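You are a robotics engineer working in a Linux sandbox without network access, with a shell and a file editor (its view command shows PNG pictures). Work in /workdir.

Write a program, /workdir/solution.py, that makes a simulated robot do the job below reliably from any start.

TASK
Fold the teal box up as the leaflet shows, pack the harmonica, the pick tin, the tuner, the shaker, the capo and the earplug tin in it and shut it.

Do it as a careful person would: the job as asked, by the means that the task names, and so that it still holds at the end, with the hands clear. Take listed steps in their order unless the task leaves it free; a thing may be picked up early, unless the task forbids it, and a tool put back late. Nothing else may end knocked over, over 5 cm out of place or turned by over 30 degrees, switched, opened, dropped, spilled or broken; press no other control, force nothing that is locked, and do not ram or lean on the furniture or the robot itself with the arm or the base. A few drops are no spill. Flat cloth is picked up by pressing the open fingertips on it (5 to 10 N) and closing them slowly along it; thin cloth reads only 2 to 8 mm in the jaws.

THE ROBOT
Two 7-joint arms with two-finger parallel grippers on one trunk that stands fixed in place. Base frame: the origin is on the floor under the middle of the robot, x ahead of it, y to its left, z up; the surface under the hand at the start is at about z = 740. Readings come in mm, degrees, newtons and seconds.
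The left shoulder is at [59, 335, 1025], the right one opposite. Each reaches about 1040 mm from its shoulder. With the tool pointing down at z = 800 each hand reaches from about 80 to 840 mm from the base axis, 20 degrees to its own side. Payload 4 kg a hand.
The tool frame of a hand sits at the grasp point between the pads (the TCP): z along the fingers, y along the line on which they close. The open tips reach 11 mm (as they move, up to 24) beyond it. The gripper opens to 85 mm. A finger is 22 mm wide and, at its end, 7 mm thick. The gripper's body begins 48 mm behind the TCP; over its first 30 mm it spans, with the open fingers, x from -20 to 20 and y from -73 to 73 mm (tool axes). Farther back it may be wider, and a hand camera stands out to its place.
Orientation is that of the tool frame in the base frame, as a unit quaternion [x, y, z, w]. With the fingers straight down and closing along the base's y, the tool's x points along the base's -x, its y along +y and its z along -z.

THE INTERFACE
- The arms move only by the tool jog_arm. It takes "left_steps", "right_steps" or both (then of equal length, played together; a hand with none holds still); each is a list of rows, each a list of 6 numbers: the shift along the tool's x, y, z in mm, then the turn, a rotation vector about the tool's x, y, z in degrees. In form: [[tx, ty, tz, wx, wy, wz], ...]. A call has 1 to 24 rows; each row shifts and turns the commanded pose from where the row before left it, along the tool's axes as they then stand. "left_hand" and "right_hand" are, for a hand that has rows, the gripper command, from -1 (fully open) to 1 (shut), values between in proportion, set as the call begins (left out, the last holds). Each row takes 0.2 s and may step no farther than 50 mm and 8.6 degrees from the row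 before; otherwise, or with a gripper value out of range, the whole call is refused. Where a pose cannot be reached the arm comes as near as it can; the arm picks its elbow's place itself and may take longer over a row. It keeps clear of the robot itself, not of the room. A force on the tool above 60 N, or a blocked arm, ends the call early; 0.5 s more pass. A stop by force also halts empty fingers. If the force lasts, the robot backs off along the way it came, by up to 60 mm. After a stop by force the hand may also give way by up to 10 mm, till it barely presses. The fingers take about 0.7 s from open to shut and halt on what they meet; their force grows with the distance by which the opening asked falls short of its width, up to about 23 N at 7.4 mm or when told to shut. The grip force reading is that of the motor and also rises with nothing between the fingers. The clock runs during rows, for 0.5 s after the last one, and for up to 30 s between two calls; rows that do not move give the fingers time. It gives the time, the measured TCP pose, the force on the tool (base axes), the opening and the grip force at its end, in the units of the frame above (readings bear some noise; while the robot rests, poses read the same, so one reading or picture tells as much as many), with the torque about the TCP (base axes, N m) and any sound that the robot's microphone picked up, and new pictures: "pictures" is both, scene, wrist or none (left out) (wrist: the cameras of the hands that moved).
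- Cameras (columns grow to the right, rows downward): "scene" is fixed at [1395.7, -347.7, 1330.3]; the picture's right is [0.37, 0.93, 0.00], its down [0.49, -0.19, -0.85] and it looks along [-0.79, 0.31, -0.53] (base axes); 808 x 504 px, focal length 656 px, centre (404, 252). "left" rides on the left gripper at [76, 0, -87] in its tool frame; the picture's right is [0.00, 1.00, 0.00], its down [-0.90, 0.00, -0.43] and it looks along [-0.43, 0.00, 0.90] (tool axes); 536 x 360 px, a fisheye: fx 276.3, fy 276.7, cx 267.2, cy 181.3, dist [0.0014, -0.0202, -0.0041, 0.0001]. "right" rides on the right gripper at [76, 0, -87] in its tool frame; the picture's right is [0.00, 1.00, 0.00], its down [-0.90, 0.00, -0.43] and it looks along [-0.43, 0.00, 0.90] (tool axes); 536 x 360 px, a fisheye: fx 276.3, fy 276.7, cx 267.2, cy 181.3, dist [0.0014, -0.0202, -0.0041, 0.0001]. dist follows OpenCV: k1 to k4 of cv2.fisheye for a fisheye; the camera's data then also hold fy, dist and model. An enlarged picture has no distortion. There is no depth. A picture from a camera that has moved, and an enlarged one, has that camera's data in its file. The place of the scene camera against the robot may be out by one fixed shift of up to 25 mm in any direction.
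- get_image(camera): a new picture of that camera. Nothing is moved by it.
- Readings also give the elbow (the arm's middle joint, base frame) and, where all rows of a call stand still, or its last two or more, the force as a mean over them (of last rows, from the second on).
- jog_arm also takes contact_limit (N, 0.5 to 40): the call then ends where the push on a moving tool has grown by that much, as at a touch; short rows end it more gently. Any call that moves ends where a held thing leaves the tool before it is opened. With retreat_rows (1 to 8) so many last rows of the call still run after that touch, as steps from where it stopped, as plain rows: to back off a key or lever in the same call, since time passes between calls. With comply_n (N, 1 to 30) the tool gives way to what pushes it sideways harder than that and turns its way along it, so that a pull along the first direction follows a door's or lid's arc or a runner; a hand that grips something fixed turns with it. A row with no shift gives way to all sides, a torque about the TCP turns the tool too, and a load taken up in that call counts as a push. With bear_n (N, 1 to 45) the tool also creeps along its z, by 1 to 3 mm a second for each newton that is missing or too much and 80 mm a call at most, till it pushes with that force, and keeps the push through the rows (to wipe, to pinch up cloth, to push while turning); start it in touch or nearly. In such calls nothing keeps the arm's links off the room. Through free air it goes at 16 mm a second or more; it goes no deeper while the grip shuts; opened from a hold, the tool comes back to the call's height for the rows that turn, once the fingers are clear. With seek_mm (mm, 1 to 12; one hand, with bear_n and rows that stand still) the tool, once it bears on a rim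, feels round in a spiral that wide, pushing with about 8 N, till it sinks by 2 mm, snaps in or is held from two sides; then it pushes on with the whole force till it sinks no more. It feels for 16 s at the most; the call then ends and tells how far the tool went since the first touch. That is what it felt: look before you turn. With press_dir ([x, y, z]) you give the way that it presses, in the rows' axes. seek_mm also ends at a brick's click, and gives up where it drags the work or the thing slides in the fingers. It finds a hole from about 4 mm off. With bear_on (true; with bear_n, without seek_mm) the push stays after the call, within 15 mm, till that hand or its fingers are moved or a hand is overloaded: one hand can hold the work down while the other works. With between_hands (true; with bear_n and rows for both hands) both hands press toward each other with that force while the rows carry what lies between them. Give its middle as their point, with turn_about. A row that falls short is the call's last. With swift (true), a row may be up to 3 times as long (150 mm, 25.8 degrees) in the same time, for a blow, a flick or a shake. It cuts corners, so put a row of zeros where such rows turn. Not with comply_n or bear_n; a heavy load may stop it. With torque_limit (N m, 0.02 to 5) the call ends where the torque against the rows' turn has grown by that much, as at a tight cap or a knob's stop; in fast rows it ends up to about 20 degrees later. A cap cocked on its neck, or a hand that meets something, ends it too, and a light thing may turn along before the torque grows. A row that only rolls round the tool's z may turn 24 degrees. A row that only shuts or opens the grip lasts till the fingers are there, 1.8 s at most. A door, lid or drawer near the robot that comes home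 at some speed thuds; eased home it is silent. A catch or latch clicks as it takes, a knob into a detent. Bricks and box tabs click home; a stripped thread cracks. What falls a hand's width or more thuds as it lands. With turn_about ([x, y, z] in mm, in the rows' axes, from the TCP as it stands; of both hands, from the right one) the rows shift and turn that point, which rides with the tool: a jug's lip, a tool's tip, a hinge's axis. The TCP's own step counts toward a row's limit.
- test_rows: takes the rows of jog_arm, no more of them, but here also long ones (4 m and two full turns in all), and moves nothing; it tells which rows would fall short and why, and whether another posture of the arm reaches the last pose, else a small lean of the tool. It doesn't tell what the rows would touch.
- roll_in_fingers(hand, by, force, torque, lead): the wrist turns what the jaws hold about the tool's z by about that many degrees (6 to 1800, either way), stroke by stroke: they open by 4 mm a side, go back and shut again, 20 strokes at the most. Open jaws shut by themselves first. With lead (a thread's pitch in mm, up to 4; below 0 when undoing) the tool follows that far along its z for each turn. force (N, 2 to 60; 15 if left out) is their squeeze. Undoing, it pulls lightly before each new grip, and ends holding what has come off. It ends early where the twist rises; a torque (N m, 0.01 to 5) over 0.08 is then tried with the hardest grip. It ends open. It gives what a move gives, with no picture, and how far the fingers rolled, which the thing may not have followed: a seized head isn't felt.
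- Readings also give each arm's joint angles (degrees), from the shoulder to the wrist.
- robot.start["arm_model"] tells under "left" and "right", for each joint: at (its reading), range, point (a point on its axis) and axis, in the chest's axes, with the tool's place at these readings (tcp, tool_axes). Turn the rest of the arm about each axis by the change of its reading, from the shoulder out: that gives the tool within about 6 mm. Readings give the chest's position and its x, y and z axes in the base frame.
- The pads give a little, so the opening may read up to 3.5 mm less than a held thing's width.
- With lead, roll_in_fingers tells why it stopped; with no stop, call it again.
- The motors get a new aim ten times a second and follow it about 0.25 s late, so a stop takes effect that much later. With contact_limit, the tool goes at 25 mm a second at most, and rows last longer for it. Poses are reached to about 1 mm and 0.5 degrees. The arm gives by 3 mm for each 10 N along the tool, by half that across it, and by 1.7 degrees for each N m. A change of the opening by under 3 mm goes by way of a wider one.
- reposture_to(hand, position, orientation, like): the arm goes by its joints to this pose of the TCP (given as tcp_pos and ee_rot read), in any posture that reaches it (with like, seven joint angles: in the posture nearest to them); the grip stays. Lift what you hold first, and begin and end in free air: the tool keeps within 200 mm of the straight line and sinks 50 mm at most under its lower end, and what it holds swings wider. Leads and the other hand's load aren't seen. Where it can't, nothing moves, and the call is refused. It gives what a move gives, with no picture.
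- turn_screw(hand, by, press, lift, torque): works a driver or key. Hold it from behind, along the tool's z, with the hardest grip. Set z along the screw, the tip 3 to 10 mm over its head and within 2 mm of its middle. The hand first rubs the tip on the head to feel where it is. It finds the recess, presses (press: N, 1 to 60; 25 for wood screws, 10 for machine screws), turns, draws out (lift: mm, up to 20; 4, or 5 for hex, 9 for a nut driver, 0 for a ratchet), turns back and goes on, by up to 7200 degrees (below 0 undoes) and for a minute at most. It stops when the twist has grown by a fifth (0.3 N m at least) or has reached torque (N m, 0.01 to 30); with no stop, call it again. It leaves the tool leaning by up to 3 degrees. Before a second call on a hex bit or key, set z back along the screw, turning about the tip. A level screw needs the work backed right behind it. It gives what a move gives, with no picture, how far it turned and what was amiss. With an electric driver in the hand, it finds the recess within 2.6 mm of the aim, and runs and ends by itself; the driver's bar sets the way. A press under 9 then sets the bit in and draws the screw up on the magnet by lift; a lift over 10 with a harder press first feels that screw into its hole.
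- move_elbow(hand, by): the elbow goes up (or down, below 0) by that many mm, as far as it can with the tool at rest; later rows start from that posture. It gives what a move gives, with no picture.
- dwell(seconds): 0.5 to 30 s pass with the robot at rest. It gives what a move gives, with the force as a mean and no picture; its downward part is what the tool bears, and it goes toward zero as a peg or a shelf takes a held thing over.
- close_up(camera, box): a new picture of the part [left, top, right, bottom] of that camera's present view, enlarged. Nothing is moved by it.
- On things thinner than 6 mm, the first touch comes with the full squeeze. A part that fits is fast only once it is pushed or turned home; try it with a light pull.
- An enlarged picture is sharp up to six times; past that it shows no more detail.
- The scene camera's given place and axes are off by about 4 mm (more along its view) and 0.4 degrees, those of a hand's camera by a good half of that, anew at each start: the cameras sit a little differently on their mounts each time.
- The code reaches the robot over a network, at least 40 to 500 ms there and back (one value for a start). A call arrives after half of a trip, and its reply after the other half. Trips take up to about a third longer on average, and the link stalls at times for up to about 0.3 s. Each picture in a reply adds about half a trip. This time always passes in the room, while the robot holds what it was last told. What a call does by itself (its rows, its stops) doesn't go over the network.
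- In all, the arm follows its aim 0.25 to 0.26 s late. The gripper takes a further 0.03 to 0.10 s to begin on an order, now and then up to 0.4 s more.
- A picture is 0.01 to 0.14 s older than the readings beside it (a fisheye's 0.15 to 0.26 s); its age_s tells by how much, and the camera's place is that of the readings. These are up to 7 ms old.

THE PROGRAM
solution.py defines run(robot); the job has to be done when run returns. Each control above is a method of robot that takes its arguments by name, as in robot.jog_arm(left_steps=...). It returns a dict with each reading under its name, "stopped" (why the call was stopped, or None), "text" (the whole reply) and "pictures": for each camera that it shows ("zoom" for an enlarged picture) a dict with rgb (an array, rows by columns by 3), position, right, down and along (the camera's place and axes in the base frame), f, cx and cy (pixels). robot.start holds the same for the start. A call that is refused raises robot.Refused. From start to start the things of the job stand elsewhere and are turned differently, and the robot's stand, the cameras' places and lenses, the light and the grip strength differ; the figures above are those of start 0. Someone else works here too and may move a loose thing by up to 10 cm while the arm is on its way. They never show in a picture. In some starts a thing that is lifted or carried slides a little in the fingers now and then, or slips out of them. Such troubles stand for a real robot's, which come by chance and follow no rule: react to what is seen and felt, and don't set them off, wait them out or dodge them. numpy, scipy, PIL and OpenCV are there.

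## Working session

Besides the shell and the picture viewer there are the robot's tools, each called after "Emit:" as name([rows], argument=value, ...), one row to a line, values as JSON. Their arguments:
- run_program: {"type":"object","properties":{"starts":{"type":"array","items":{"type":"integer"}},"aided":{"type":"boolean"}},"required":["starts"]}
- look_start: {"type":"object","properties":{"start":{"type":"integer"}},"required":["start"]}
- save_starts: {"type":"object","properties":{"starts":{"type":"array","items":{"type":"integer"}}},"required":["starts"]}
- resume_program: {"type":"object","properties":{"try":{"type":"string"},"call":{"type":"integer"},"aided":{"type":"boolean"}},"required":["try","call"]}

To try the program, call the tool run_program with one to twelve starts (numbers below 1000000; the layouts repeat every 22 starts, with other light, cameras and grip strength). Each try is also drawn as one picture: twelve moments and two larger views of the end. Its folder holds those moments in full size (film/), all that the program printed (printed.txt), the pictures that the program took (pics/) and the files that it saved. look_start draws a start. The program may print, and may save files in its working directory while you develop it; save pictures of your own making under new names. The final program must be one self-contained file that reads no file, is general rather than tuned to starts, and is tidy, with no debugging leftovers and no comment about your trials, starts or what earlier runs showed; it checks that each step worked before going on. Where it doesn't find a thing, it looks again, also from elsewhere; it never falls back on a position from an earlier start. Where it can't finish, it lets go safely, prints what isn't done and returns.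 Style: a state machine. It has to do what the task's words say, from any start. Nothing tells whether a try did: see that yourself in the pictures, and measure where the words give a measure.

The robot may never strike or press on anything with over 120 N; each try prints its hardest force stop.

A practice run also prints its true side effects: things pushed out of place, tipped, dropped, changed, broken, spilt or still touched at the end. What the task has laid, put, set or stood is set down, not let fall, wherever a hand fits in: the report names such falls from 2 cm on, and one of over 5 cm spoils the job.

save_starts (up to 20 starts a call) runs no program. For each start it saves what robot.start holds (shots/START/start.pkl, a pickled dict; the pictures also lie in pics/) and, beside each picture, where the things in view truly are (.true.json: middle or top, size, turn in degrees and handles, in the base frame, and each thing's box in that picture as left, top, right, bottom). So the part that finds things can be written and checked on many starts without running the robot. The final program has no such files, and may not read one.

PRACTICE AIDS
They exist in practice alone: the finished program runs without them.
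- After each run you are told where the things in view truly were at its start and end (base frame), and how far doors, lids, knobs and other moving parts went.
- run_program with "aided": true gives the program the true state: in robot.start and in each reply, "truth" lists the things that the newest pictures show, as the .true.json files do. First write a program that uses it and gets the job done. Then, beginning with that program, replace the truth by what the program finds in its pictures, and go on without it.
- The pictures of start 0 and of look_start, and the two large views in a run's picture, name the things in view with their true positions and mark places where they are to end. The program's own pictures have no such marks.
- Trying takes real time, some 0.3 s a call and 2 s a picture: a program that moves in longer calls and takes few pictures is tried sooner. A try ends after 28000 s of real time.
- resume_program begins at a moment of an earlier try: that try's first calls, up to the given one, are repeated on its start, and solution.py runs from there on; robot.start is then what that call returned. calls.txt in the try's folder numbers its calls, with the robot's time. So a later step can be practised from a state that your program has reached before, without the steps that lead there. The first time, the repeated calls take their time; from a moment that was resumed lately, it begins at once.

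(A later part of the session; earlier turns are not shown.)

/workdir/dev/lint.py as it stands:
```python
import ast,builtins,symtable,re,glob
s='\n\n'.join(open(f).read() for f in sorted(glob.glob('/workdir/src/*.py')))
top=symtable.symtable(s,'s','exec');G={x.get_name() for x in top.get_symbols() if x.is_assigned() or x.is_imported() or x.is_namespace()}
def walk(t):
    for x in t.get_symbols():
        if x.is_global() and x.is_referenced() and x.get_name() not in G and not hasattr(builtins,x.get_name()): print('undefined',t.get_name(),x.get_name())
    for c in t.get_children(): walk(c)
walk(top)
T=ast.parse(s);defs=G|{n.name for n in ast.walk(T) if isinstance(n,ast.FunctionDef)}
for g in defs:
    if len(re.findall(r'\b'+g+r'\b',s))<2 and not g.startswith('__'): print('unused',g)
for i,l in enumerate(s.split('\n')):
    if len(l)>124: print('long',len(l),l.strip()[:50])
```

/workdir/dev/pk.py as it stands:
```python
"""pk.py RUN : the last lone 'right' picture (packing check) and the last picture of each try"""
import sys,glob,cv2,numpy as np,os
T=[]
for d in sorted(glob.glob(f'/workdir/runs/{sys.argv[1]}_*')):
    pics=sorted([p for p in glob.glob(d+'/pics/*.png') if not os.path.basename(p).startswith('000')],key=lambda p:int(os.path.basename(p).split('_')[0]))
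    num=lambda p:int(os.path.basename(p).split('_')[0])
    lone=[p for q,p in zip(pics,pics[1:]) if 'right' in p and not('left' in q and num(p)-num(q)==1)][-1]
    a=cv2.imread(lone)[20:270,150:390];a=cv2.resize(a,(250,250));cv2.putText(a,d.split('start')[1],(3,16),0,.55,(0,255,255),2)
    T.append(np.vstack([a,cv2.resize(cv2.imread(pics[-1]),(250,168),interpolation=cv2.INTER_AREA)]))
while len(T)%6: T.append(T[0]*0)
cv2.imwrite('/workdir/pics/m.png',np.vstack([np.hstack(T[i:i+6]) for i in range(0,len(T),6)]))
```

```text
truly, at the start (base frame, mm): teal box middle [594.0, -55.0, 741.0], turned -14.0 degrees; harmonica middle [343.0, -80.0, 750.0], turned 135.0 degrees; teal box inside top [595.0, -53.0, 743.0], turned -14.0 degrees; pick tin middle [391.0, 25.0, 748.0], turned -138.0 degrees; tuner middle [378.0, 120.0, 751.0], turned 79.0 degrees; shaker middle [864.0, 106.0, 750.0], turned 10.0 degrees; capo middle [838.0, 27.0, 749.0], turned -81.0 degrees; earplug tin middle [806.0, -180.0, 749.0], turned -169.0 degrees; leaflet middle [576.0, 389.0, 873.0], turned -1.0 degrees; teal box left lid wing middle [532.0, 154.0, 741.0], turned to 0.0 degrees (shut 90.0, open 0.0); teal box lid flap middle [658.0, 208.0, 741.0], turned to 0.0 degrees (shut 90.0, open 0.0); teal box left back ear middle [500.0, 65.0, 741.0], turned to 0.0 degrees (shut 90.0, open 0.0); teal box lid middle [638.0, 125.0, 741.0], turned to -0.0 degrees (shut 90.0, open 0.0); teal box inner wall middle [559.0, -199.0, 741.0], turned to -0.0 degrees (shut 90.0, open 0.0); teal box back wall middle [617.0, 38.0, 741.0], turned to -0.0 degrees (shut 90.0, open 0.0); teal box wall top middle [566.0, -174.0, 741.0], turned to -0.0 degrees (shut 90.0, open 0.0)
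truly, at the end (base frame, mm): teal box middle [531.0, -89.0, 741.0], turned -5.0 degrees; teal box wall top middle [526.0, -157.0, 789.0], turned to 90.0 degrees (shut 90.0, open 0.0); teal box front wall middle [525.0, -160.0, 765.0], turned to 89.4 degrees (shut 90.0, open 0.0); teal box inner wall middle [526.0, -153.0, 765.0], turned to 89.1 degrees (shut 90.0, open 0.0); teal box lid flap middle [526.0, -149.0, 769.0], turned to 86.6 degrees (shut 90.0, open 0.0); teal box back wall middle [537.0, -16.0, 765.0], turned to 87.3 degrees (shut 90.0, open 0.0); teal box right front ear middle [593.0, -162.0, 765.0], turned to 89.6 degrees (shut 90.0, open 0.0); teal box right back ear middle [607.0, -26.0, 765.0], turned to 89.4 degrees (shut 90.0, open 0.0); teal box lid middle [532.0, -82.0, 788.0], turned to 93.0 degrees (shut 90.0, open 0.0); teal box right lid wing middle [622.0, -92.0, 770.0], turned to 95.2 degrees (shut 90.0, open 0.0); teal box right side middle [628.0, -97.0, 765.0], turned to 89.3 degrees (shut 90.0, open 0.0); teal box left side middle [435.0, -81.0, 765.0], turned to 89.3 degrees (shut 90.0, open 0.0); leaflet middle [576.0, 389.0, 873.0], turned -1.0 degrees
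truly, parts that move: teal box left lid wing turns from 90 (shut) to 0 (open) degrees: 0 at the start, 0 to 160.2 on the way, 90.7 at the end; teal box lid flap turns from 90 (shut) to 0 (open) degrees: 0 at the start, 0 to 107.3 on the way, 86.6 at the end; teal box left back ear turns from 90 (shut) to 0 (open) degrees: 0 at the start, -21.3 to 155.3 on the way, 89.4 at the end; teal box lid turns from 90 (shut) to 0 (open) degrees: -0 at the start, -0.5 to 93 on the way, 93 at the end; teal box inner wall turns from 90 (shut) to 0 (open) degrees: -0 at the start, -0.4 to 109.1 on the way, 89.1 at the end; teal box back wall turns from 90 (shut) to 0 (open) degrees: -0 at the start, -0.2 to 90.5 on the way, 87.3 at the end; teal box wall top turns from 90 (shut) to 0 (open) degrees: -0 at the start, -0.1 to 90.6 on the way, 90 at the end; teal box left side turns from 90 (shut) to 0 (open) degrees: 0 at the start, 0 to 143.8 on the way, 89.3 at the end
The box is folded, packed and shut.

start 202: the program ran to its end; ended at 957 s after 644 calls; force stops 0; side effects: none; picture: runs/054_start202/film.png
truly, at the start (base frame, mm): teal box middle [624.0, -16.0, 741.0], turned 9.0 degrees; harmonica middle [390.0, -45.0, 750.0], turned 124.0 degrees; teal box inside top [624.0, -15.0, 743.0], turned 9.0 degrees; pick tin middle [298.0, 71.0, 748.0], turned 47.0 degrees; tuner middle [393.0, 64.0, 751.0], turned -60.0 degrees; shaker middle [828.0, -151.0, 750.0], turned 106.0 degrees; capo middle [948.0, -166.0, 749.0], turned -74.0 degrees; earplug tin middle [880.0, -59.0, 749.0], turned 30.0 degrees; teal box left lid wing middle [486.0, 152.0, 741.0], turned to 0.0 degrees (shut 90.0, open 0.0); teal box lid middle [595.0, 167.0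, 741.0], turned to -0.0 degrees (shut 90.0, open 0.0); teal box lid flap middle [582.0, 251.0, 741.0], turned to 0.0 degrees (shut 90.0, open 0.0); teal box left back ear middle [491.0, 58.0, 741.0], turned to 0.0 degrees (shut 90.0, open 0.0); teal box back wall middle [609.0, 78.0, 741.0], turned to -0.0 degrees (shut 90.0, open 0.0); leaflet middle [668.0, 390.0, 873.0], turned -2.0 degrees; teal box right lid wing middle [703.0, 187.0, 741.0], turned to 0.0 degrees (shut 90.0, open 0.0); teal box left side middle [505.0, -35.0, 741.0], turned to 0.0 degrees (shut 90.0, open 0.0)
truly, at the end (base frame, mm): teal box middle [537.0, -89.0, 741.0], turned 1.0 degrees; earplug tin middle [596.0, -117.0, 752.0], turned 105.0 degrees; teal box wall top middle [538.0, -158.0, 789.0], turned to 90.3 degrees (shut 90.0, open 0.0); teal box front wall middle [538.0, -161.0, 765.0], turned to 89.4 degrees (shut 90.0, open 0.0); teal box inner wall middle [538.0, -154.0, 765.0], turned to 88.8 degrees (shut 90.0, open 0.0); teal box lid flap middle [538.0, -149.0, 768.0], turned to 86.5 degrees (shut 90.0, open 0.0); teal box back wall middle [536.0, -16.0, 765.0], turned to 87.3 degrees (shut 90.0, open 0.0); teal box right front ear middle [606.0, -156.0, 765.0], turned to 89.6 degrees (shut 90.0, open 0.0); teal box lid middle [537.0, -82.0, 788.0], turned to 93.1 degrees (shut 90.0, open 0.0); teal box right lid wing middle [628.0, -83.0, 770.0], turned to 94.2 degrees (shut 90.0, open 0.0); teal box right side middle [634.0, -87.0, 765.0], turned to 89.3 degrees (shut 90.0, open 0.0); teal box left side middle [440.0, -91.0, 765.0], turned to 89.3 degrees (shut 90.0, open 0.0); leaflet middle [668.0, 390.0, 873.0], turned -2.0 degrees
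truly, parts that move: teal box left lid wing turns from 90 (shut) to 0 (open) degrees: 0 at the start, 0 to 159.5 on the way, 90 at the end; teal box lid turns from 90 (shut) to 0 (open) degrees: -0 at the start, -0.7 to 93.1 on the way, 93.1 at the end; teal box lid flap turns from 90 (shut) to 0 (open) degrees: 0 at the start, 0 to 104.4 on the way, 86.5 at the end; teal box left back ear turns from 90 (shut) to 0 (open) degrees: 0 at the start, -22.5 to 156 on the way, 89.3 at the end; teal box back wall turns from 90 (shut) to 0 (open) degrees: -0 at the start, -0.2 to 90 on the way, 87.3 at the end; teal box right lid wing turns from 90 (shut) to 0 (open) degrees: 0 at the start, 0 to 171.4 on the way, 94.2 at the end; teal box left side turns from 90 (shut) to 0 (open) degrees: 0 at the start, 0 to 144.2 on the way, 89.3 at the end; teal box left front ear turns from 90 (shut) to 0 (open) degrees: -0 at the start, -22.5 to 154 on the way, 89.6 at the end
The box is folded, packed and shut.

start 203: the program ran to its end; ended at 1074 s after 620 calls; force stops 0; side effects: none; picture: runs/054_start203/film.png
truly, at the start (base frame, mm): teal box middle [481.0, -39.0, 741.0], turned -53.0 degrees; harmonica middle [269.0, -86.0, 750.0], turned -62.0 degrees; teal box inside top [482.0, -38.0, 743.0], turned -53.0 degrees; pick tin middle [326.0, -198.0, 748.0], turned -167.0 degrees; tuner middle [316.0, 141.0, 751.0], turned -57.0 degrees; shaker middle [799.0, -87.0, 750.0], turned 137.0 degrees; capo middle [683.0, -137.0, 749.0], turned -161.0 degrees; earplug tin middle [917.0, -102.0, 749.0], turned 89.0 degrees; teal box right front ear middle [475.0, -193.0, 741.0], turned to -0.0 degrees (shut 90.0, open 0.0); teal box left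 back ear middle [485.0, 114.0, 741.0], turned to 0.0 degrees (shut 90.0, open 0.0); teal box left side middle [409.0, 57.0, 741.0], turned to 0.0 degrees (shut 90.0, open 0.0); teal box right side middle [553.0, -135.0, 741.0], turned to 0.0 degrees (shut 90.0, open 0.0); teal box left lid wing middle [566.0, 162.0, 741.0], turned to 0.0 degrees (shut 90.0, open 0.0); teal box wall top middle [383.0, -112.0, 741.0], turned to -0.0 degrees (shut 90.0, open 0.0); teal box front wall middle [405.0, -96.0, 741.0], turned to -0.0 degrees (shut 90.0, open 0.0); teal box back wall middle [557.0, 18.0, 741.0], turned to -0.0 degrees (shut 90.0, open 0.0)
truly, at the end (base frame, mm): teal box middle [521.0, -86.0, 741.0], turned -6.0 degrees; teal box wall top middle [514.0, -155.0, 789.0], turned to 89.9 degrees (shut 90.0, open 0.0); teal box front wall middle [514.0, -158.0, 765.0], turned to 89.4 degrees (shut 90.0, open 0.0); teal box lid flap middle [515.0, -146.0, 769.0], turned to 86.8 degrees (shut 90.0, open 0.0); teal box inner wall middle [514.0, -151.0, 765.0], turned to 89.3 degrees (shut 90.0, open 0.0); teal box back wall middle [529.0, -14.0, 765.0], turned to 87.3 degrees (shut 90.0, open 0.0); teal box right front ear middle [581.0, -162.0, 765.0], turned to 89.6 degrees (shut 90.0, open 0.0); teal box lid middle [522.0, -79.0, 788.0], turned to 92.8 degrees (shut 90.0, open 0.0); teal box right lid wing middle [611.0, -92.0, 771.0], turned to 95.7 degrees (shut 90.0, open 0.0); teal box right side middle [617.0, -97.0, 765.0], turned to 89.3 degrees (shut 90.0, open 0.0); teal box left side middle [425.0, -76.0, 765.0], turned to 89.3 degrees (shut 90.0, open 0.0); leaflet middle [614.0, 381.0, 873.0], turned 1.0 degrees
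truly, parts that move: teal box right front ear turns from 90 (shut) to 0 (open) degrees: -0 at the start, -23.4 to 154.6 on the way, 89.6 at the end; teal box left back ear turns from 90 (shut) to 0 (open) degrees: 0 at the start, -21 to 156.7 on the way, 89.4 at the end; teal box left side turns from 90 (shut) to 0 (open) degrees: 0 at the start, 0 to 143.7 on the way, 89.3 at the end; teal box right side turns from 90 (shut) to 0 (open) degrees: 0 at the start, 0 to 144.6 on the way, 89.3 at the end; teal box left lid wing turns from 90 (shut) to 0 (open) degrees: 0 at the start, 0 to 160.3 on the way, 90.8 at the end; teal box wall top turns from 90 (shut) to 0 (open) degrees: -0 at the start, -0 to 90.5 on the way, 89.9 at the end; teal box front wall turns from 90 (shut) to 0 (open) degrees: -0 at the start, -0.1 to 90.4 on the way, 89.4 at the end; teal box back wall turns from 90 (shut) to 0 (open) degrees: -0 at the start, -0.2 to 90.5 on the way, 87.3 at the end
The box is folded, packed and shut.

start 204: the program ran to its end; ended at 915 s after 603 calls; force stops 0; side effects: none; picture: runs/054_start204/film.png
truly, at the start (base frame, mm): teal box middle [563.0, -87.0, 741.0], turned -5.0 degrees; harmonica middle [372.0, 112.0, 750.0], turned -104.0 degrees; teal box inside top [564.0, -85.0, 743.0], turned -5.0 degrees; pick tin middle [384.0, 201.0, 748.0], turned 168.0 degrees; tuner middle [337.0, -99.0, 751.0], turned -81.0 degrees; shaker middle [914.0, 32.0, 750.0], turned -143.0 degrees; capo middle [765.0, 0.0, 749.0], turned -92.0 degrees; earplug tin middle [848.0, -38.0, 749.0], turned -16.0 degrees; teal box inner wall middle [550.0, -234.0, 741.0], turned to -0.0 degrees (shut 90.0, open 0.0); teal box wall top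 middle [552.0, -208.0, 741.0], turned to -0.0 degrees (shut 90.0, open 0.0); teal box front wall middle [555.0, -181.0, 741.0], turned to -0.0 degrees (shut 90.0, open 0.0); teal box left front ear middle [435.0, -173.0, 741.0], turned to -0.0 degrees (shut 90.0, open 0.0); teal box left side middle [444.0, -76.0, 741.0], turned to 0.0 degrees (shut 90.0, open 0.0); teal box right front ear middle [674.0, -194.0, 741.0], turned to -0.0 degrees (shut 90.0, open 0.0); teal box left lid wing middle [471.0, 111.0, 741.0], turned to 0.0 degrees (shut 90.0, open 0.0); teal box right side middle [683.0, -97.0, 741.0], turned to 0.0 degrees (shut 90.0, open 0.0)
truly, at the end (base frame, mm): teal box middle [540.0, -93.0, 741.0], turned -3.0 degrees; earplug tin middle [593.0, -124.0, 752.0], turned 55.0 degrees; teal box wall top middle [536.0, -161.0, 789.0], turned to 89.0 degrees (shut 90.0, open 0.0); teal box front wall middle [536.0, -165.0, 765.0], turned to 89.4 degrees (shut 90.0, open 0.0); teal box lid flap middle [537.0, -153.0, 770.0], turned to 87.1 degrees (shut 90.0, open 0.0); teal box inner wall middle [536.0, -158.0, 766.0], turned to 90.2 degrees (shut 90.0, open 0.0); teal box back wall middle [543.0, -20.0, 765.0], turned to 87.3 degrees (shut 90.0, open 0.0); teal box right front ear middle [604.0, -164.0, 765.0], turned to 89.6 degrees (shut 90.0, open 0.0); teal box lid middle [540.0, -86.0, 789.0], turned to 92.4 degrees (shut 90.0, open 0.0); teal box right lid wing middle [631.0, -93.0, 771.0], turned to 92.6 degrees (shut 90.0, open 0.0); teal box left side middle [443.0, -88.0, 765.0], turned to 89.2 degrees (shut 90.0, open 0.0); teal box right side middle [636.0, -97.0, 765.0], turned to 89.2 degrees (shut 90.0, open 0.0); leaflet middle [582.0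, 378.0, 873.0], turned 1.0 degrees
truly, parts that move: teal box inner wall turns from 90 (shut) to 0 (open) degrees: -0 at the start, -0.5 to 115.4 on the way, 90.2 at the end; teal box wall top turns from 90 (shut) to 0 (open) degrees: -0 at the start, -0.1 to 89.6 on the way, 89 at the end; teal box front wall turns from 90 (shut) to 0 (open) degrees: -0 at the start, -0.2 to 90.5 on the way, 89.4 at the end; teal box left front ear turns from 90 (shut) to 0 (open) degrees: -0 at the start, -21.6 to 156.6 on the way, 89.6 at the end; teal box left side turns from 90 (shut) to 0 (open) degrees: 0 at the start, 0 to 143.9 on the way, 89.2 at the end; teal box right front ear turns from 90 (shut) to 0 (open) degrees: -0 at the start, -21.1 to 155.3 on the way, 89.6 at the end; teal box left lid wing turns from 90 (shut) to 0 (open) degrees: 0 at the start, 0 to 159.9 on the way, 90.2 at the end; teal box right side turns from 90 (shut) to 0 (open) degrees: 0 at the start, 0 to 143.7 on the way, 89.2 at the end
The box is folded, packed and shut.

start 205: the program ran to its end; ended at 1039 s after 604 calls; force stops 0; side effects: none; picture: runs/054_start205/film.png
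truly, at the start (base frame, mm): teal box middle [606.0, -48.0, 741.0], turned 10.0 degrees; harmonica middle [377.0, -132.0, 750.0], turned -39.0 degrees; teal box inside top [606.0, -46.0, 743.0], turned 10.0 degrees; pick tin middle [355.0, 126.0, 748.0], turned -100.0 degrees; tuner middle [299.0, -27.0, 751.0], turned 54.0 degrees; shaker middle [840.0, 67.0, 750.0], turned 45.0 degrees; capo middle [856.0, -121.0, 749.0], turned -28.0 degrees; earplug tin middle [909.0, 146.0, 749.0], turned 32.0 degrees; leaflet middle [571.0, 393.0, 873.0], turned 2.0 degrees; teal box lid flap middle [559.0, 219.0, 741.0], turned to 0.0 degrees (shut 90.0, open 0.0); teal box left lid wing middle [465.0, 118.0, 741.0], turned to 0.0 degrees (shut 90.0, open 0.0); teal box lid middle [574.0, 134.0, 741.0], turned to -0.0 degrees (shut 90.0, open 0.0); teal box left front ear middle [504.0, -165.0, 741.0], turned to -0.0 degrees (shut 90.0, open 0.0); teal box inner wall middle [632.0, -194.0, 741.0], turned to -0.0 degrees (shut 90.0, open 0.0); teal box right lid wing middle [682.0, 156.0, 741.0], turned to 0.0 degrees (shut 90.0, open 0.0); teal box left back ear middle [471.0, 25.0, 741.0], turned to 0.0 degrees (shut 90.0, open 0.0)
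truly, at the end (base frame, mm): teal box middle [546.0, -91.0, 741.0], turned 1.0 degrees; teal box wall top middle [548.0, -159.0, 789.0], turned to 90.3 degrees (shut 90.0, open 0.0); teal box front wall middle [548.0, -163.0, 765.0], turned to 89.4 degrees (shut 90.0, open 0.0); teal box lid flap middle [548.0, -151.0, 769.0], turned to 86.6 degrees (shut 90.0, open 0.0); teal box inner wall middle [548.0, -155.0, 765.0], turned to 88.9 degrees (shut 90.0, open 0.0); teal box back wall middle [545.0, -18.0, 765.0], turned to 87.3 degrees (shut 90.0, open 0.0); teal box right back ear middle [615.0, -21.0, 765.0], turned to 89.4 degrees (shut 90.0, open 0.0); teal box lid middle [546.0, -84.0, 788.0], turned to 93.0 degrees (shut 90.0, open 0.0); teal box right lid wing middle [637.0, -84.0, 770.0], turned to 94.8 degrees (shut 90.0, open 0.0); teal box left side middle [450.0, -93.0, 765.0], turned to 89.4 degrees (shut 90.0, open 0.0); teal box right side middle [643.0, -88.0, 765.0], turned to 89.4 degrees (shut 90.0, open 0.0); leaflet middle [571.0, 393.0, 873.0], turned 2.0 degrees
truly, parts that move: teal box lid flap turns from 90 (shut) to 0 (open) degrees: 0 at the start, 0 to 102.4 on the way, 86.6 at the end; teal box left lid wing turns from 90 (shut) to 0 (open) degrees: 0 at the start, 0 to 160.7 on the way, 90.3 at the end; teal box lid turns from 90 (shut) to 0 (open) degrees: -0 at the start, -0.4 to 93 on the way, 93 at the end; teal box left front ear turns from 90 (shut) to 0 (open) degrees: -0 at the start, -24.5 to 156.1 on the way, 89.6 at the end; teal box inner wall turns from 90 (shut) to 0 (open) degrees: -0 at the start, -0.2 to 108.3 on the way, 88.9 at the end; teal box right lid wing turns from 90 (shut) to 0 (open) degrees: 0 at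 the start, 0 to 171.4 on the way, 94.8 at the end; teal box left back ear turns from 90 (shut) to 0 (open) degrees: 0 at the start, -24.5 to 155.7 on the way, 89.4 at the end; teal box back wall turns from 90 (shut) to 0 (open) degrees: -0 at the start, -0.2 to 90.5 on the way, 87.3 at the end
The box is folded, packed and shut.

start 206: the program ran to its end; ended at 1112 s after 620 calls; force stops 0; side effects: none; picture: runs/054_start206/film.png
truly, at the start (base frame, mm): teal box middle [574.0, -91.0, 741.0], turned -18.0 degrees; harmonica middle [367.0, -168.0, 750.0], turned -131.0 degrees; teal box inside top [575.0, -89.0, 743.0], turned -18.0 degrees; pick tin middle [331.0, 21.0, 748.0], turned 178.0 degrees; tuner middle [339.0, -59.0, 751.0], turned -21.0 degrees; shaker middle [904.0, -4.0, 750.0], turned -134.0 degrees; capo middle [854.0, -122.0, 749.0], turned 100.0 degrees; earplug tin middle [878.0, 97.0, 749.0], turned 167.0 degrees; teal box left lid wing middle [526.0, 122.0, 741.0], turned to 0.0 degrees (shut 90.0, open 0.0); leaflet middle [581.0, 374.0, 873.0], turned -3.0 degrees; teal box left back ear middle [488.0, 36.0, 741.0], turned to 0.0 degrees (shut 90.0, open 0.0); teal box lid middle [630.0, 86.0, 741.0], turned to -0.0 degrees (shut 90.0, open 0.0); teal box lid flap middle [656.0, 167.0, 741.0], turned to 0.0 degrees (shut 90.0, open 0.0); teal box inner wall middle [529.0, -233.0, 741.0], turned to -0.0 degrees (shut 90.0, open 0.0); teal box wall top middle [537.0, -207.0, 741.0], turned to -0.0 degrees (shut 90.0, open 0.0); teal box front wall middle [545.0, -182.0, 741.0], turned to -0.0 degrees (shut 90.0, open 0.0)
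truly, at the end (base frame, mm): teal box middle [549.0, -94.0, 741.0], turned -4.0 degrees; teal box wall top middle [544.0, -162.0, 789.0], turned to 87.5 degrees (shut 90.0, open 0.0); teal box front wall middle [544.0, -165.0, 765.0], turned to 89.4 degrees (shut 90.0, open 0.0); teal box inner wall middle [544.0, -158.0, 766.0], turned to 91.6 degrees (shut 90.0, open 0.0); teal box lid flap middle [545.0, -154.0, 769.0], turned to 86.6 degrees (shut 90.0, open 0.0); teal box back wall middle [554.0, -21.0, 765.0], turned to 87.3 degrees (shut 90.0, open 0.0); teal box right front ear middle [612.0, -167.0, 765.0], turned to 89.6 degrees (shut 90.0, open 0.0); teal box right back ear middle [624.0, -30.0, 765.0], turned to 89.4 degrees (shut 90.0, open 0.0); teal box lid middle [550.0, -86.0, 788.0], turned to 93.0 degrees (shut 90.0, open 0.0); teal box right lid wing middle [640.0, -96.0, 770.0], turned to 95.1 degrees (shut 90.0, open 0.0); teal box left lid wing middle [458.0, -83.0, 770.0], turned to 90.0 degrees (shut 90.0, open 0.0); teal box right side middle [646.0, -101.0, 765.0], turned to 89.2 degrees (shut 90.0, open 0.0); teal box left side middle [453.0, -87.0, 765.0], turned to 89.2 degrees (shut 90.0, open 0.0); leaflet middle [581.0, 374.0, 873.0], turned -3.0 degrees
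truly, parts that move: teal box left lid wing turns from 90 (shut) to 0 (open) degrees: 0 at the start, 0 to 159.4 on the way, 90 at the end; teal box left back ear turns from 90 (shut) to 0 (open) degrees: 0 at the start, -20.5 to 156.7 on the way, 89.4 at the end; teal box lid turns from 90 (shut) to 0 (open) degrees: -0 at the start, -0.7 to 93 on the way, 93 at the end; teal box lid flap turns from 90 (shut) to 0 (open) degrees: 0 at the start, 0 to 101.2 on the way, 86.6 at the end; teal box inner wall turns from 90 (shut) to 0 (open) degrees: -0 at the start, -0.7 to 121.8 on the way, 91.6 at the end; teal box wall top turns from 90 (shut) to 0 (open) degrees: -0 at the start, -0.2 to 89 on the way, 87.5 at the end; teal box front wall turns from 90 (shut) to 0 (open) degrees: -0 at the start, -0.2 to 90.6 on the way, 89.4 at the end; teal box back wall turns from 90 (shut) to 0 (open) degrees: -0 at the start, -0.2 to 89.8 on the way, 87.3 at the end
The box is folded, packed and shut.

start 207: the program ran to its end; ended at 979 s after 622 calls; force stops 0; side effects: none; picture: runs/054_start207/film.png
truly, at the start (base frame, mm): teal box middle [634.0, -8.0, 741.0], turned 1.0 degrees; harmonica middle [405.0, 108.0, 750.0], turned 157.0 degrees; teal box inside top [634.0, -6.0, 743.0], turned 1.0 degrees; pick tin middle [439.0, -142.0, 748.0], turned 175.0 degrees; tuner middle [335.0, -130.0, 751.0], turned -45.0 degrees; shaker middle [923.0, 49.0, 750.0], turned 156.0 degrees; capo middle [880.0, -73.0, 749.0], turned 141.0 degrees; earplug tin middle [943.0, -146.0, 749.0], turned 5.0 degrees; teal box left lid wing middle [521.0, 178.0, 741.0], turned to 0.0 degrees (shut 90.0, open 0.0); teal box left back ear middle [512.0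, 84.0, 741.0], turned to 0.0 degrees (shut 90.0, open 0.0); teal box left front ear middle [516.0, -108.0, 741.0], turned to -0.0 degrees (shut 90.0, open 0.0); leaflet middle [583.0, 393.0, 873.0], turned -1.0 degrees; teal box left side middle [514.0, -11.0, 741.0], turned to 0.0 degrees (shut 90.0, open 0.0); teal box inner wall middle [638.0, -157.0, 741.0], turned to 0.0 degrees (shut 90.0, open 0.0); teal box lid middle [630.0, 177.0, 741.0], turned to -0.0 degrees (shut 90.0, open 0.0); teal box wall top middle [637.0, -130.0, 741.0], turned to -0.0 degrees (shut 90.0, open 0.0)
truly, at the end (base frame, mm): teal box middle [532.0, -78.0, 741.0], turned 0.0 degrees; teal box wall top middle [532.0, -147.0, 789.0], turned to 89.4 degrees (shut 90.0, open 0.0); teal box front wall middle [532.0, -150.0, 765.0], turned to 89.4 degrees (shut 90.0, open 0.0); teal box lid flap middle [532.0, -138.0, 769.0], turned to 86.8 degrees (shut 90.0, open 0.0); teal box inner wall middle [532.0, -143.0, 765.0], turned to 89.7 degrees (shut 90.0, open 0.0); teal box right front ear middle [599.0, -147.0, 765.0], turned to 89.6 degrees (shut 90.0, open 0.0); teal box back wall middle [533.0, -5.0, 765.0], turned to 87.3 degrees (shut 90.0, open 0.0); teal box right back ear middle [603.0, -10.0, 765.0], turned to 89.4 degrees (shut 90.0, open 0.0); teal box lid middle [532.0, -71.0, 788.0], turned to 92.7 degrees (shut 90.0, open 0.0); teal box right lid wing middle [623.0, -75.0, 771.0], turned to 93.4 degrees (shut 90.0, open 0.0); teal box right side middle [629.0, -79.0, 765.0], turned to 89.2 degrees (shut 90.0, open 0.0); teal box left side middle [435.0, -77.0, 765.0], turned to 89.2 degrees (shut 90.0, open 0.0); leaflet middle [583.0, 393.0, 873.0], turned -1.0 degrees
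truly, parts that move: teal box left lid wing turns from 90 (shut) to 0 (open) degrees: 0 at the start, 0 to 160.7 on the way, 90.6 at the end; teal box left back ear turns from 90 (shut) to 0 (open) degrees: 0 at the start, -13.3 to 156.5 on the way, 89.3 at the end; teal box left front ear turns from 90 (shut) to 0 (open) degrees: -0 at the start, -13.3 to 157.6 on the way, 89.6 at the end; teal box left side turns from 90 (shut) to 0 (open) degrees: 0 at the start, 0 to 140.9 on the way, 89.2 at the end; teal box inner wall turns from 90 (shut) to 0 (open) degrees: 0 at the start, -0.1 to 110.2 on the way, 89.7 at the end; teal box lid turns from 90 (shut) to 0 (open) degrees: -0 at the start, -0.7 to 92.7 on the way, 92.7 at the end; teal box wall top turns from 90 (shut) to 0 (open) degrees: -0 at the start, -0 to 90.2 on the way, 89.4 at the end; teal box back wall turns from 90 (shut) to 0 (open) degrees: -0 at the start, -0.2 to 88.9 on the way, 87.3 at the end
The box is folded, packed and shut.

start 208: the program ran to its end; ended at 908 s after 612 calls; force stops 0; side effects: none; picture: runs/054_start208/film.png
truly, at the start (base frame, mm): teal box middle [634.0, -27.0, 741.0], turned -1.0 degrees; harmonica middle [404.0, 104.0, 750.0], turned -72.0 degrees; teal box inside top [634.0, -25.0, 743.0], turned -1.0 degrees; pick tin middle [376.0, -171.0, 748.0], turned 158.0 degrees; tuner middle [420.0, -96.0, 751.0], turned -96.0 degrees; shaker middle [838.0, -102.0, 750.0], turned 127.0 degrees; capo middle [933.0, 16.0, 749.0], turned -45.0 degrees; earplug tin middle [774.0, -201.0, 749.0], turned -9.0 degrees; teal box left lid wing middle [527.0, 163.0, 741.0], turned to 0.0 degrees (shut 90.0, open 0.0); leaflet middle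 [650.0, 387.0, 873.0], turned -1.0 degrees; teal box left back ear middle [515.0, 70.0, 741.0], turned to 0.0 degrees (shut 90.0, open 0.0); teal box lid middle [637.0, 158.0, 741.0], turned to -0.0 degrees (shut 90.0, open 0.0); teal box left front ear middle [512.0, -122.0, 741.0], turned to -0.0 degrees (shut 90.0, open 0.0); teal box lid flap middle [638.0, 244.0, 741.0], turned to 0.0 degrees (shut 90.0, open 0.0); teal box inner wall middle [631.0, -176.0, 741.0], turned to 0.0 degrees (shut 90.0, open 0.0); teal box back wall middle [635.0, 68.0, 741.0], turned to -0.0 degrees (shut 90.0, open 0.0)
truly, at the end (base frame, mm): teal box middle [538.0, -83.0, 741.0], turned -1.0 degrees; teal box wall top middle [537.0, -152.0, 789.0], turned to 88.7 degrees (shut 90.0, open 0.0); teal box front wall middle [537.0, -155.0, 765.0], turned to 89.4 degrees (shut 90.0, open 0.0); teal box lid flap middle [537.0, -143.0, 769.0], turned to 86.7 degrees (shut 90.0, open 0.0); teal box inner wall middle [537.0, -148.0, 766.0], turned to 90.4 degrees (shut 90.0, open 0.0); teal box back wall middle [539.0, -11.0, 765.0], turned to 87.3 degrees (shut 90.0, open 0.0); teal box right front ear middle [605.0, -152.0, 765.0], turned to 89.6 degrees (shut 90.0, open 0.0); teal box lid middle [538.0, -76.0, 788.0], turned to 92.9 degrees (shut 90.0, open 0.0); teal box right lid wing middle [629.0, -80.0, 770.0], turned to 93.9 degrees (shut 90.0, open 0.0); teal box left side middle [441.0, -82.0, 765.0], turned to 89.2 degrees (shut 90.0, open 0.0); teal box right side middle [635.0, -84.0, 765.0], turned to 89.2 degrees (shut 90.0, open 0.0); leaflet middle [650.0, 387.0, 873.0], turned -1.0 degrees
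truly, parts that move: teal box left lid wing turns from 90 (shut) to 0 (open) degrees: 0 at the start, 0 to 160.4 on the way, 91 at the end; teal box left back ear turns from 90 (shut) to 0 (open) degrees: 0 at the start, -17.7 to 153.6 on the way, 89.4 at the end; teal box lid turns from 90 (shut) to 0 (open) degrees: -0 at the start, -0.7 to 92.9 on the way, 92.9 at the end; teal box left front ear turns from 90 (shut) to 0 (open) degrees: -0 at the start, -17.8 to 155.7 on the way, 89.6 at the end; teal box lid flap turns from 90 (shut) to 0 (open) degrees: 0 at the start, 0 to 106 on the way, 86.7 at the end; teal box inner wall turns from 90 (shut) to 0 (open) degrees: 0 at the start, -0.1 to 116.6 on the way, 90.4 at the end; teal box back wall turns from 90 (shut) to 0 (open) degrees: -0 at the start, -0.2 to 90.5 on the way, 87.3 at the end; teal box left side turns from 90 (shut) to 0 (open) degrees: 0 at the start, 0 to 142.5 on the way, 89.2 at the end
The box is folded, packed and shut.

start 209: the program ran to its end; ended at 942 s after 629 calls; force stops 0; side effects: none; picture: runs/054_start209/film.png
truly, at the start (base frame, mm): teal box middle [632.0, 52.0, 741.0], turned 3.0 degrees; harmonica middle [325.0, 12.0, 750.0], turned -35.0 degrees; teal box inside top [632.0, 54.0, 743.0], turned 3.0 degrees; pick tin middle [320.0, 129.0, 748.0], turned 162.0 degrees; tuner middle [428.0, 175.0, 751.0], turned -66.0 degrees; shaker middle [989.0, 7.0, 750.0], turned -178.0 degrees; capo middle [815.0, 147.0, 749.0], turned -59.0 degrees; earplug tin middle [905.0, -47.0, 749.0], turned -176.0 degrees; teal box left front ear middle [517.0, -52.0, 741.0], turned to -0.0 degrees (shut 90.0, open 0.0); teal box inner wall middle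 [640.0, -96.0, 741.0], turned to 0.0 degrees (shut 90.0, open 0.0); teal box wall top middle [639.0, -70.0, 741.0], turned to -0.0 degrees (shut 90.0, open 0.0); teal box left lid wing middle [512.0, 234.0, 741.0], turned to 0.0 degrees (shut 90.0, open 0.0); teal box front wall middle [637.0, -43.0, 741.0], turned to -0.0 degrees (shut 90.0, open 0.0); leaflet middle [592.0, 480.0, 873.0], turned 5.0 degrees; teal box left back ear middle [507.0, 140.0, 741.0], turned to 0.0 degrees (shut 90.0, open 0.0); teal box left side middle [512.0, 45.0, 741.0], turned to 0.0 degrees (shut 90.0, open 0.0)
truly, at the end (base frame, mm): teal box middle [505.0, 6.0, 741.0], turned 0.0 degrees; teal box wall top middle [505.0, -63.0, 789.0], turned to 89.9 degrees (shut 90.0, open 0.0); teal box front wall middle [505.0, -66.0, 765.0], turned to 89.4 degrees (shut 90.0, open 0.0); teal box lid flap middle [505.0, -55.0, 769.0], turned to 86.7 degrees (shut 90.0, open 0.0); teal box inner wall middle [505.0, -59.0, 765.0], turned to 89.2 degrees (shut 90.0, open 0.0); teal box back wall middle [505.0, 78.0, 765.0], turned to 87.3 degrees (shut 90.0, open 0.0); teal box left front ear middle [437.0, -63.0, 765.0], turned to 89.6 degrees (shut 90.0, open 0.0); teal box right back ear middle [575.0, 74.0, 765.0], turned to 89.4 degrees (shut 90.0, open 0.0); teal box lid middle [505.0, 13.0, 788.0], turned to 92.8 degrees (shut 90.0, open 0.0); teal box left lid wing middle [413.0, 10.0, 770.0], turned to 89.0 degrees (shut 90.0, open 0.0); teal box right lid wing middle [595.0, 10.0, 771.0], turned to 94.7 degrees (shut 90.0, open 0.0); teal box left side middle [408.0, 6.0, 765.0], turned to 89.3 degrees (shut 90.0, open 0.0); teal box right side middle [602.0, 5.0, 765.0], turned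 to 89.3 degrees (shut 90.0, open 0.0); leaflet middle [592.0, 480.0, 873.0], turned 5.0 degrees
truly, parts that move: teal box left front ear turns from 90 (shut) to 0 (open) degrees: -0 at the start, -17.5 to 155.8 on the way, 89.6 at the end; teal box inner wall turns from 90 (shut) to 0 (open) degrees: 0 at the start, -0.3 to 109.1 on the way, 89.2 at the end; teal box wall top turns from 90 (shut) to 0 (open) degrees: -0 at the start, -0 to 90.5 on the way, 89.9 at the end; teal box left lid wing turns from 90 (shut) to 0 (open) degrees: 0 at the start, 0 to 157.5 on the way, 89 at the end; teal box front wall turns from 90 (shut) to 0 (open) degrees: -0 at the start, -0.1 to 90.4 on the way, 89.4 at the end; teal box left back ear turns from 90 (shut) to 0 (open) degrees: 0 at the start, -17.5 to 157.9 on the way, 89.4 at the end; teal box left side turns from 90 (shut) to 0 (open) degrees: 0 at the start, 0 to 142.4 on the way, 89.3 at the end; teal box lid turns from 90 (shut) to 0 (open) degrees: -0 at the start, -0.6 to 92.8 on the way, 92.8 at the end
The box is folded, packed and shut.
```

```bash
cd /workdir && cmp solution.py dev/sol_v3.py && echo same && wc solution.py && python dev/pk.py 054 && ls -la pics/m.png
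```

```text
same
 1927 11416 92086 solution.py
-rw-r--r-- 1 agent agent 1803106 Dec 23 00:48 pics/m.png
```

View /workdir/pics/m.png

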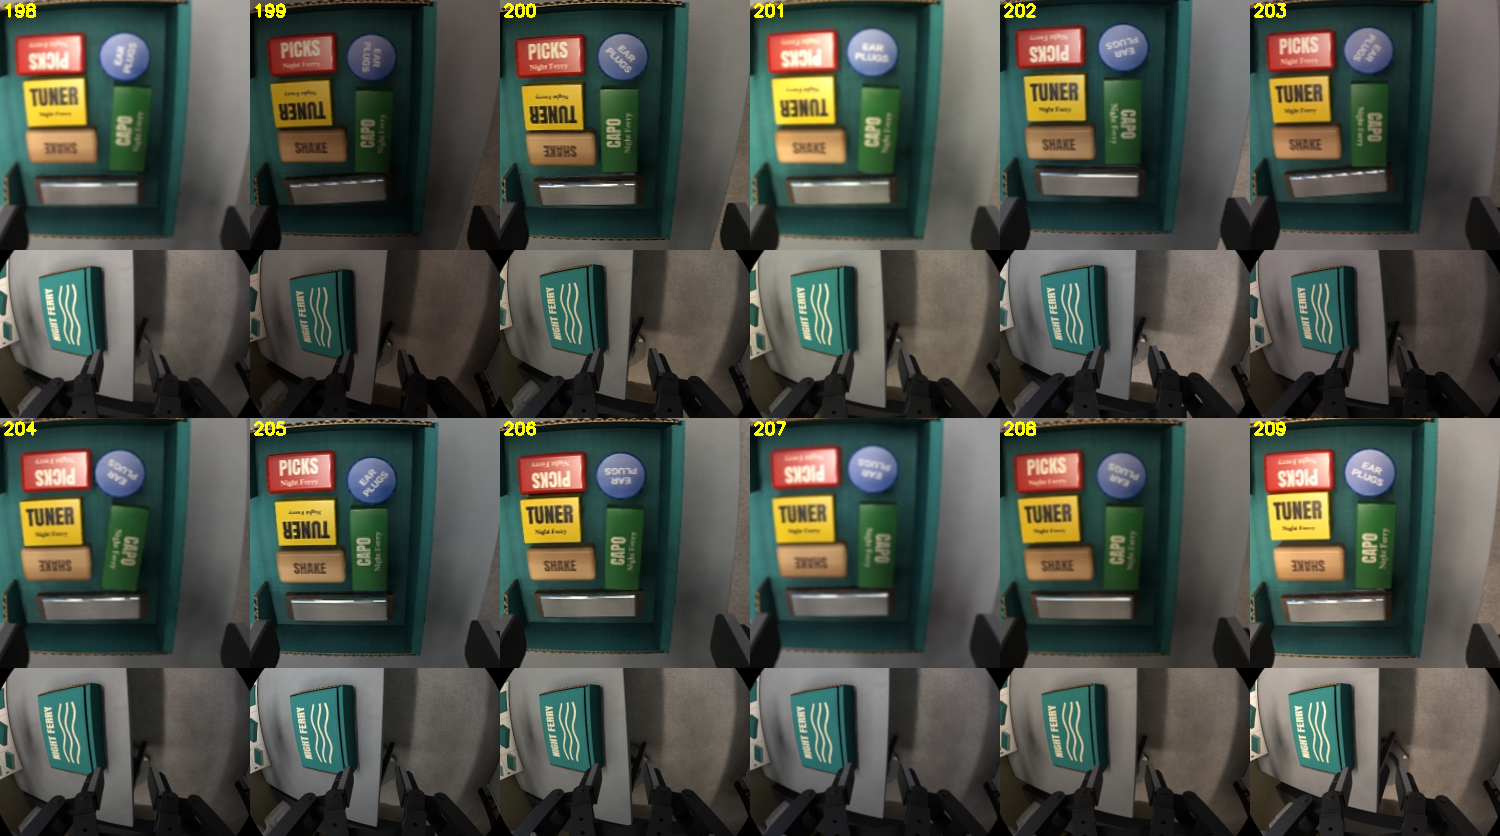

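```bash
cd /workdir && cat dev/pk.py; ls; ls -d */*054* 2>/dev/null | head -20
```

```text
"""pk.py RUN : the last lone 'right' picture (packing check) and the last picture of each try"""
import sys,glob,cv2,numpy as np,os
T=[]
for d in sorted(glob.glob(f'/workdir/runs/{sys.argv[1]}_*')):
    pics=sorted([p for p in glob.glob(d+'/pics/*.png') if not os.path.basename(p).startswith('000')],key=lambda p:int(os.path.basename(p).split('_')[0]))
    num=lambda p:int(os.path.basename(p).split('_')[0])
    lone=[p for q,p in zip(pics,pics[1:]) if 'right' in p and not('left' in q and num(p)-num(q)==1)][-1]
    a=cv2.imread(lone)[20:270,150:390];a=cv2.resize(a,(250,250));cv2.putText(a,d.split('start')[1],(3,16),0,.55,(0,255,255),2)
    T.append(np.vstack([a,cv2.resize(cv2.imread(pics[-1]),(250,168),interpolation=cv2.INTER_AREA)]))
while len(T)%6: T.append(T[0]*0)
cv2.imwrite('/workdir/pics/m.png',np.vstack([np.hstack(T[i:i+6]) for i in range(0,len(T),6)]))
__pycache__
dev
pics
runs
shots
solution.py
src
start0
runs/054_start198
runs/054_start199
runs/054_start200
runs/054_start201
runs/054_start202
runs/054_start203
runs/054_start204
runs/054_start205
runs/054_start206
runs/054_start207
runs/054_start208
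runs/054_start209
```

```bash
cd /workdir && for d in runs/054_*; do echo "== $d"; cat $d/printed.txt | cut -c1-200 | tail -12; done; ls runs/054_start199; python dev/lint.py 2>&1 | tail -5; grep -nE "open\(|truth|imwrite|pickle|np\.load|np\.save" solution.py | head
```

```text
== runs/054_start198
The box is folded, packed and shut.
== runs/054_start199
Trying to move things out of the way: the right hand stopped in row 10 (right hand): the held thing left the tool; the commanded pose is now the measured one.
The box is folded, packed and shut.
== runs/054_start200
The box is folded, packed and shut.
== runs/054_start201
The box is folded, packed and shut.
== runs/054_start202
The box is folded, packed and shut.
== runs/054_start203
The box is folded, packed and shut.
== runs/054_start204
The box is folded, packed and shut.
== runs/054_start205
The box is folded, packed and shut.
== runs/054_start206
The box is folded, packed and shut.
== runs/054_start207
The box is folded, packed and shut.
== runs/054_start208
The box is folded, packed and shut.
== runs/054_start209
The box is folded, packed and shut.
calls.txt
film
film.png
pics
printed.txt
solution.py
```

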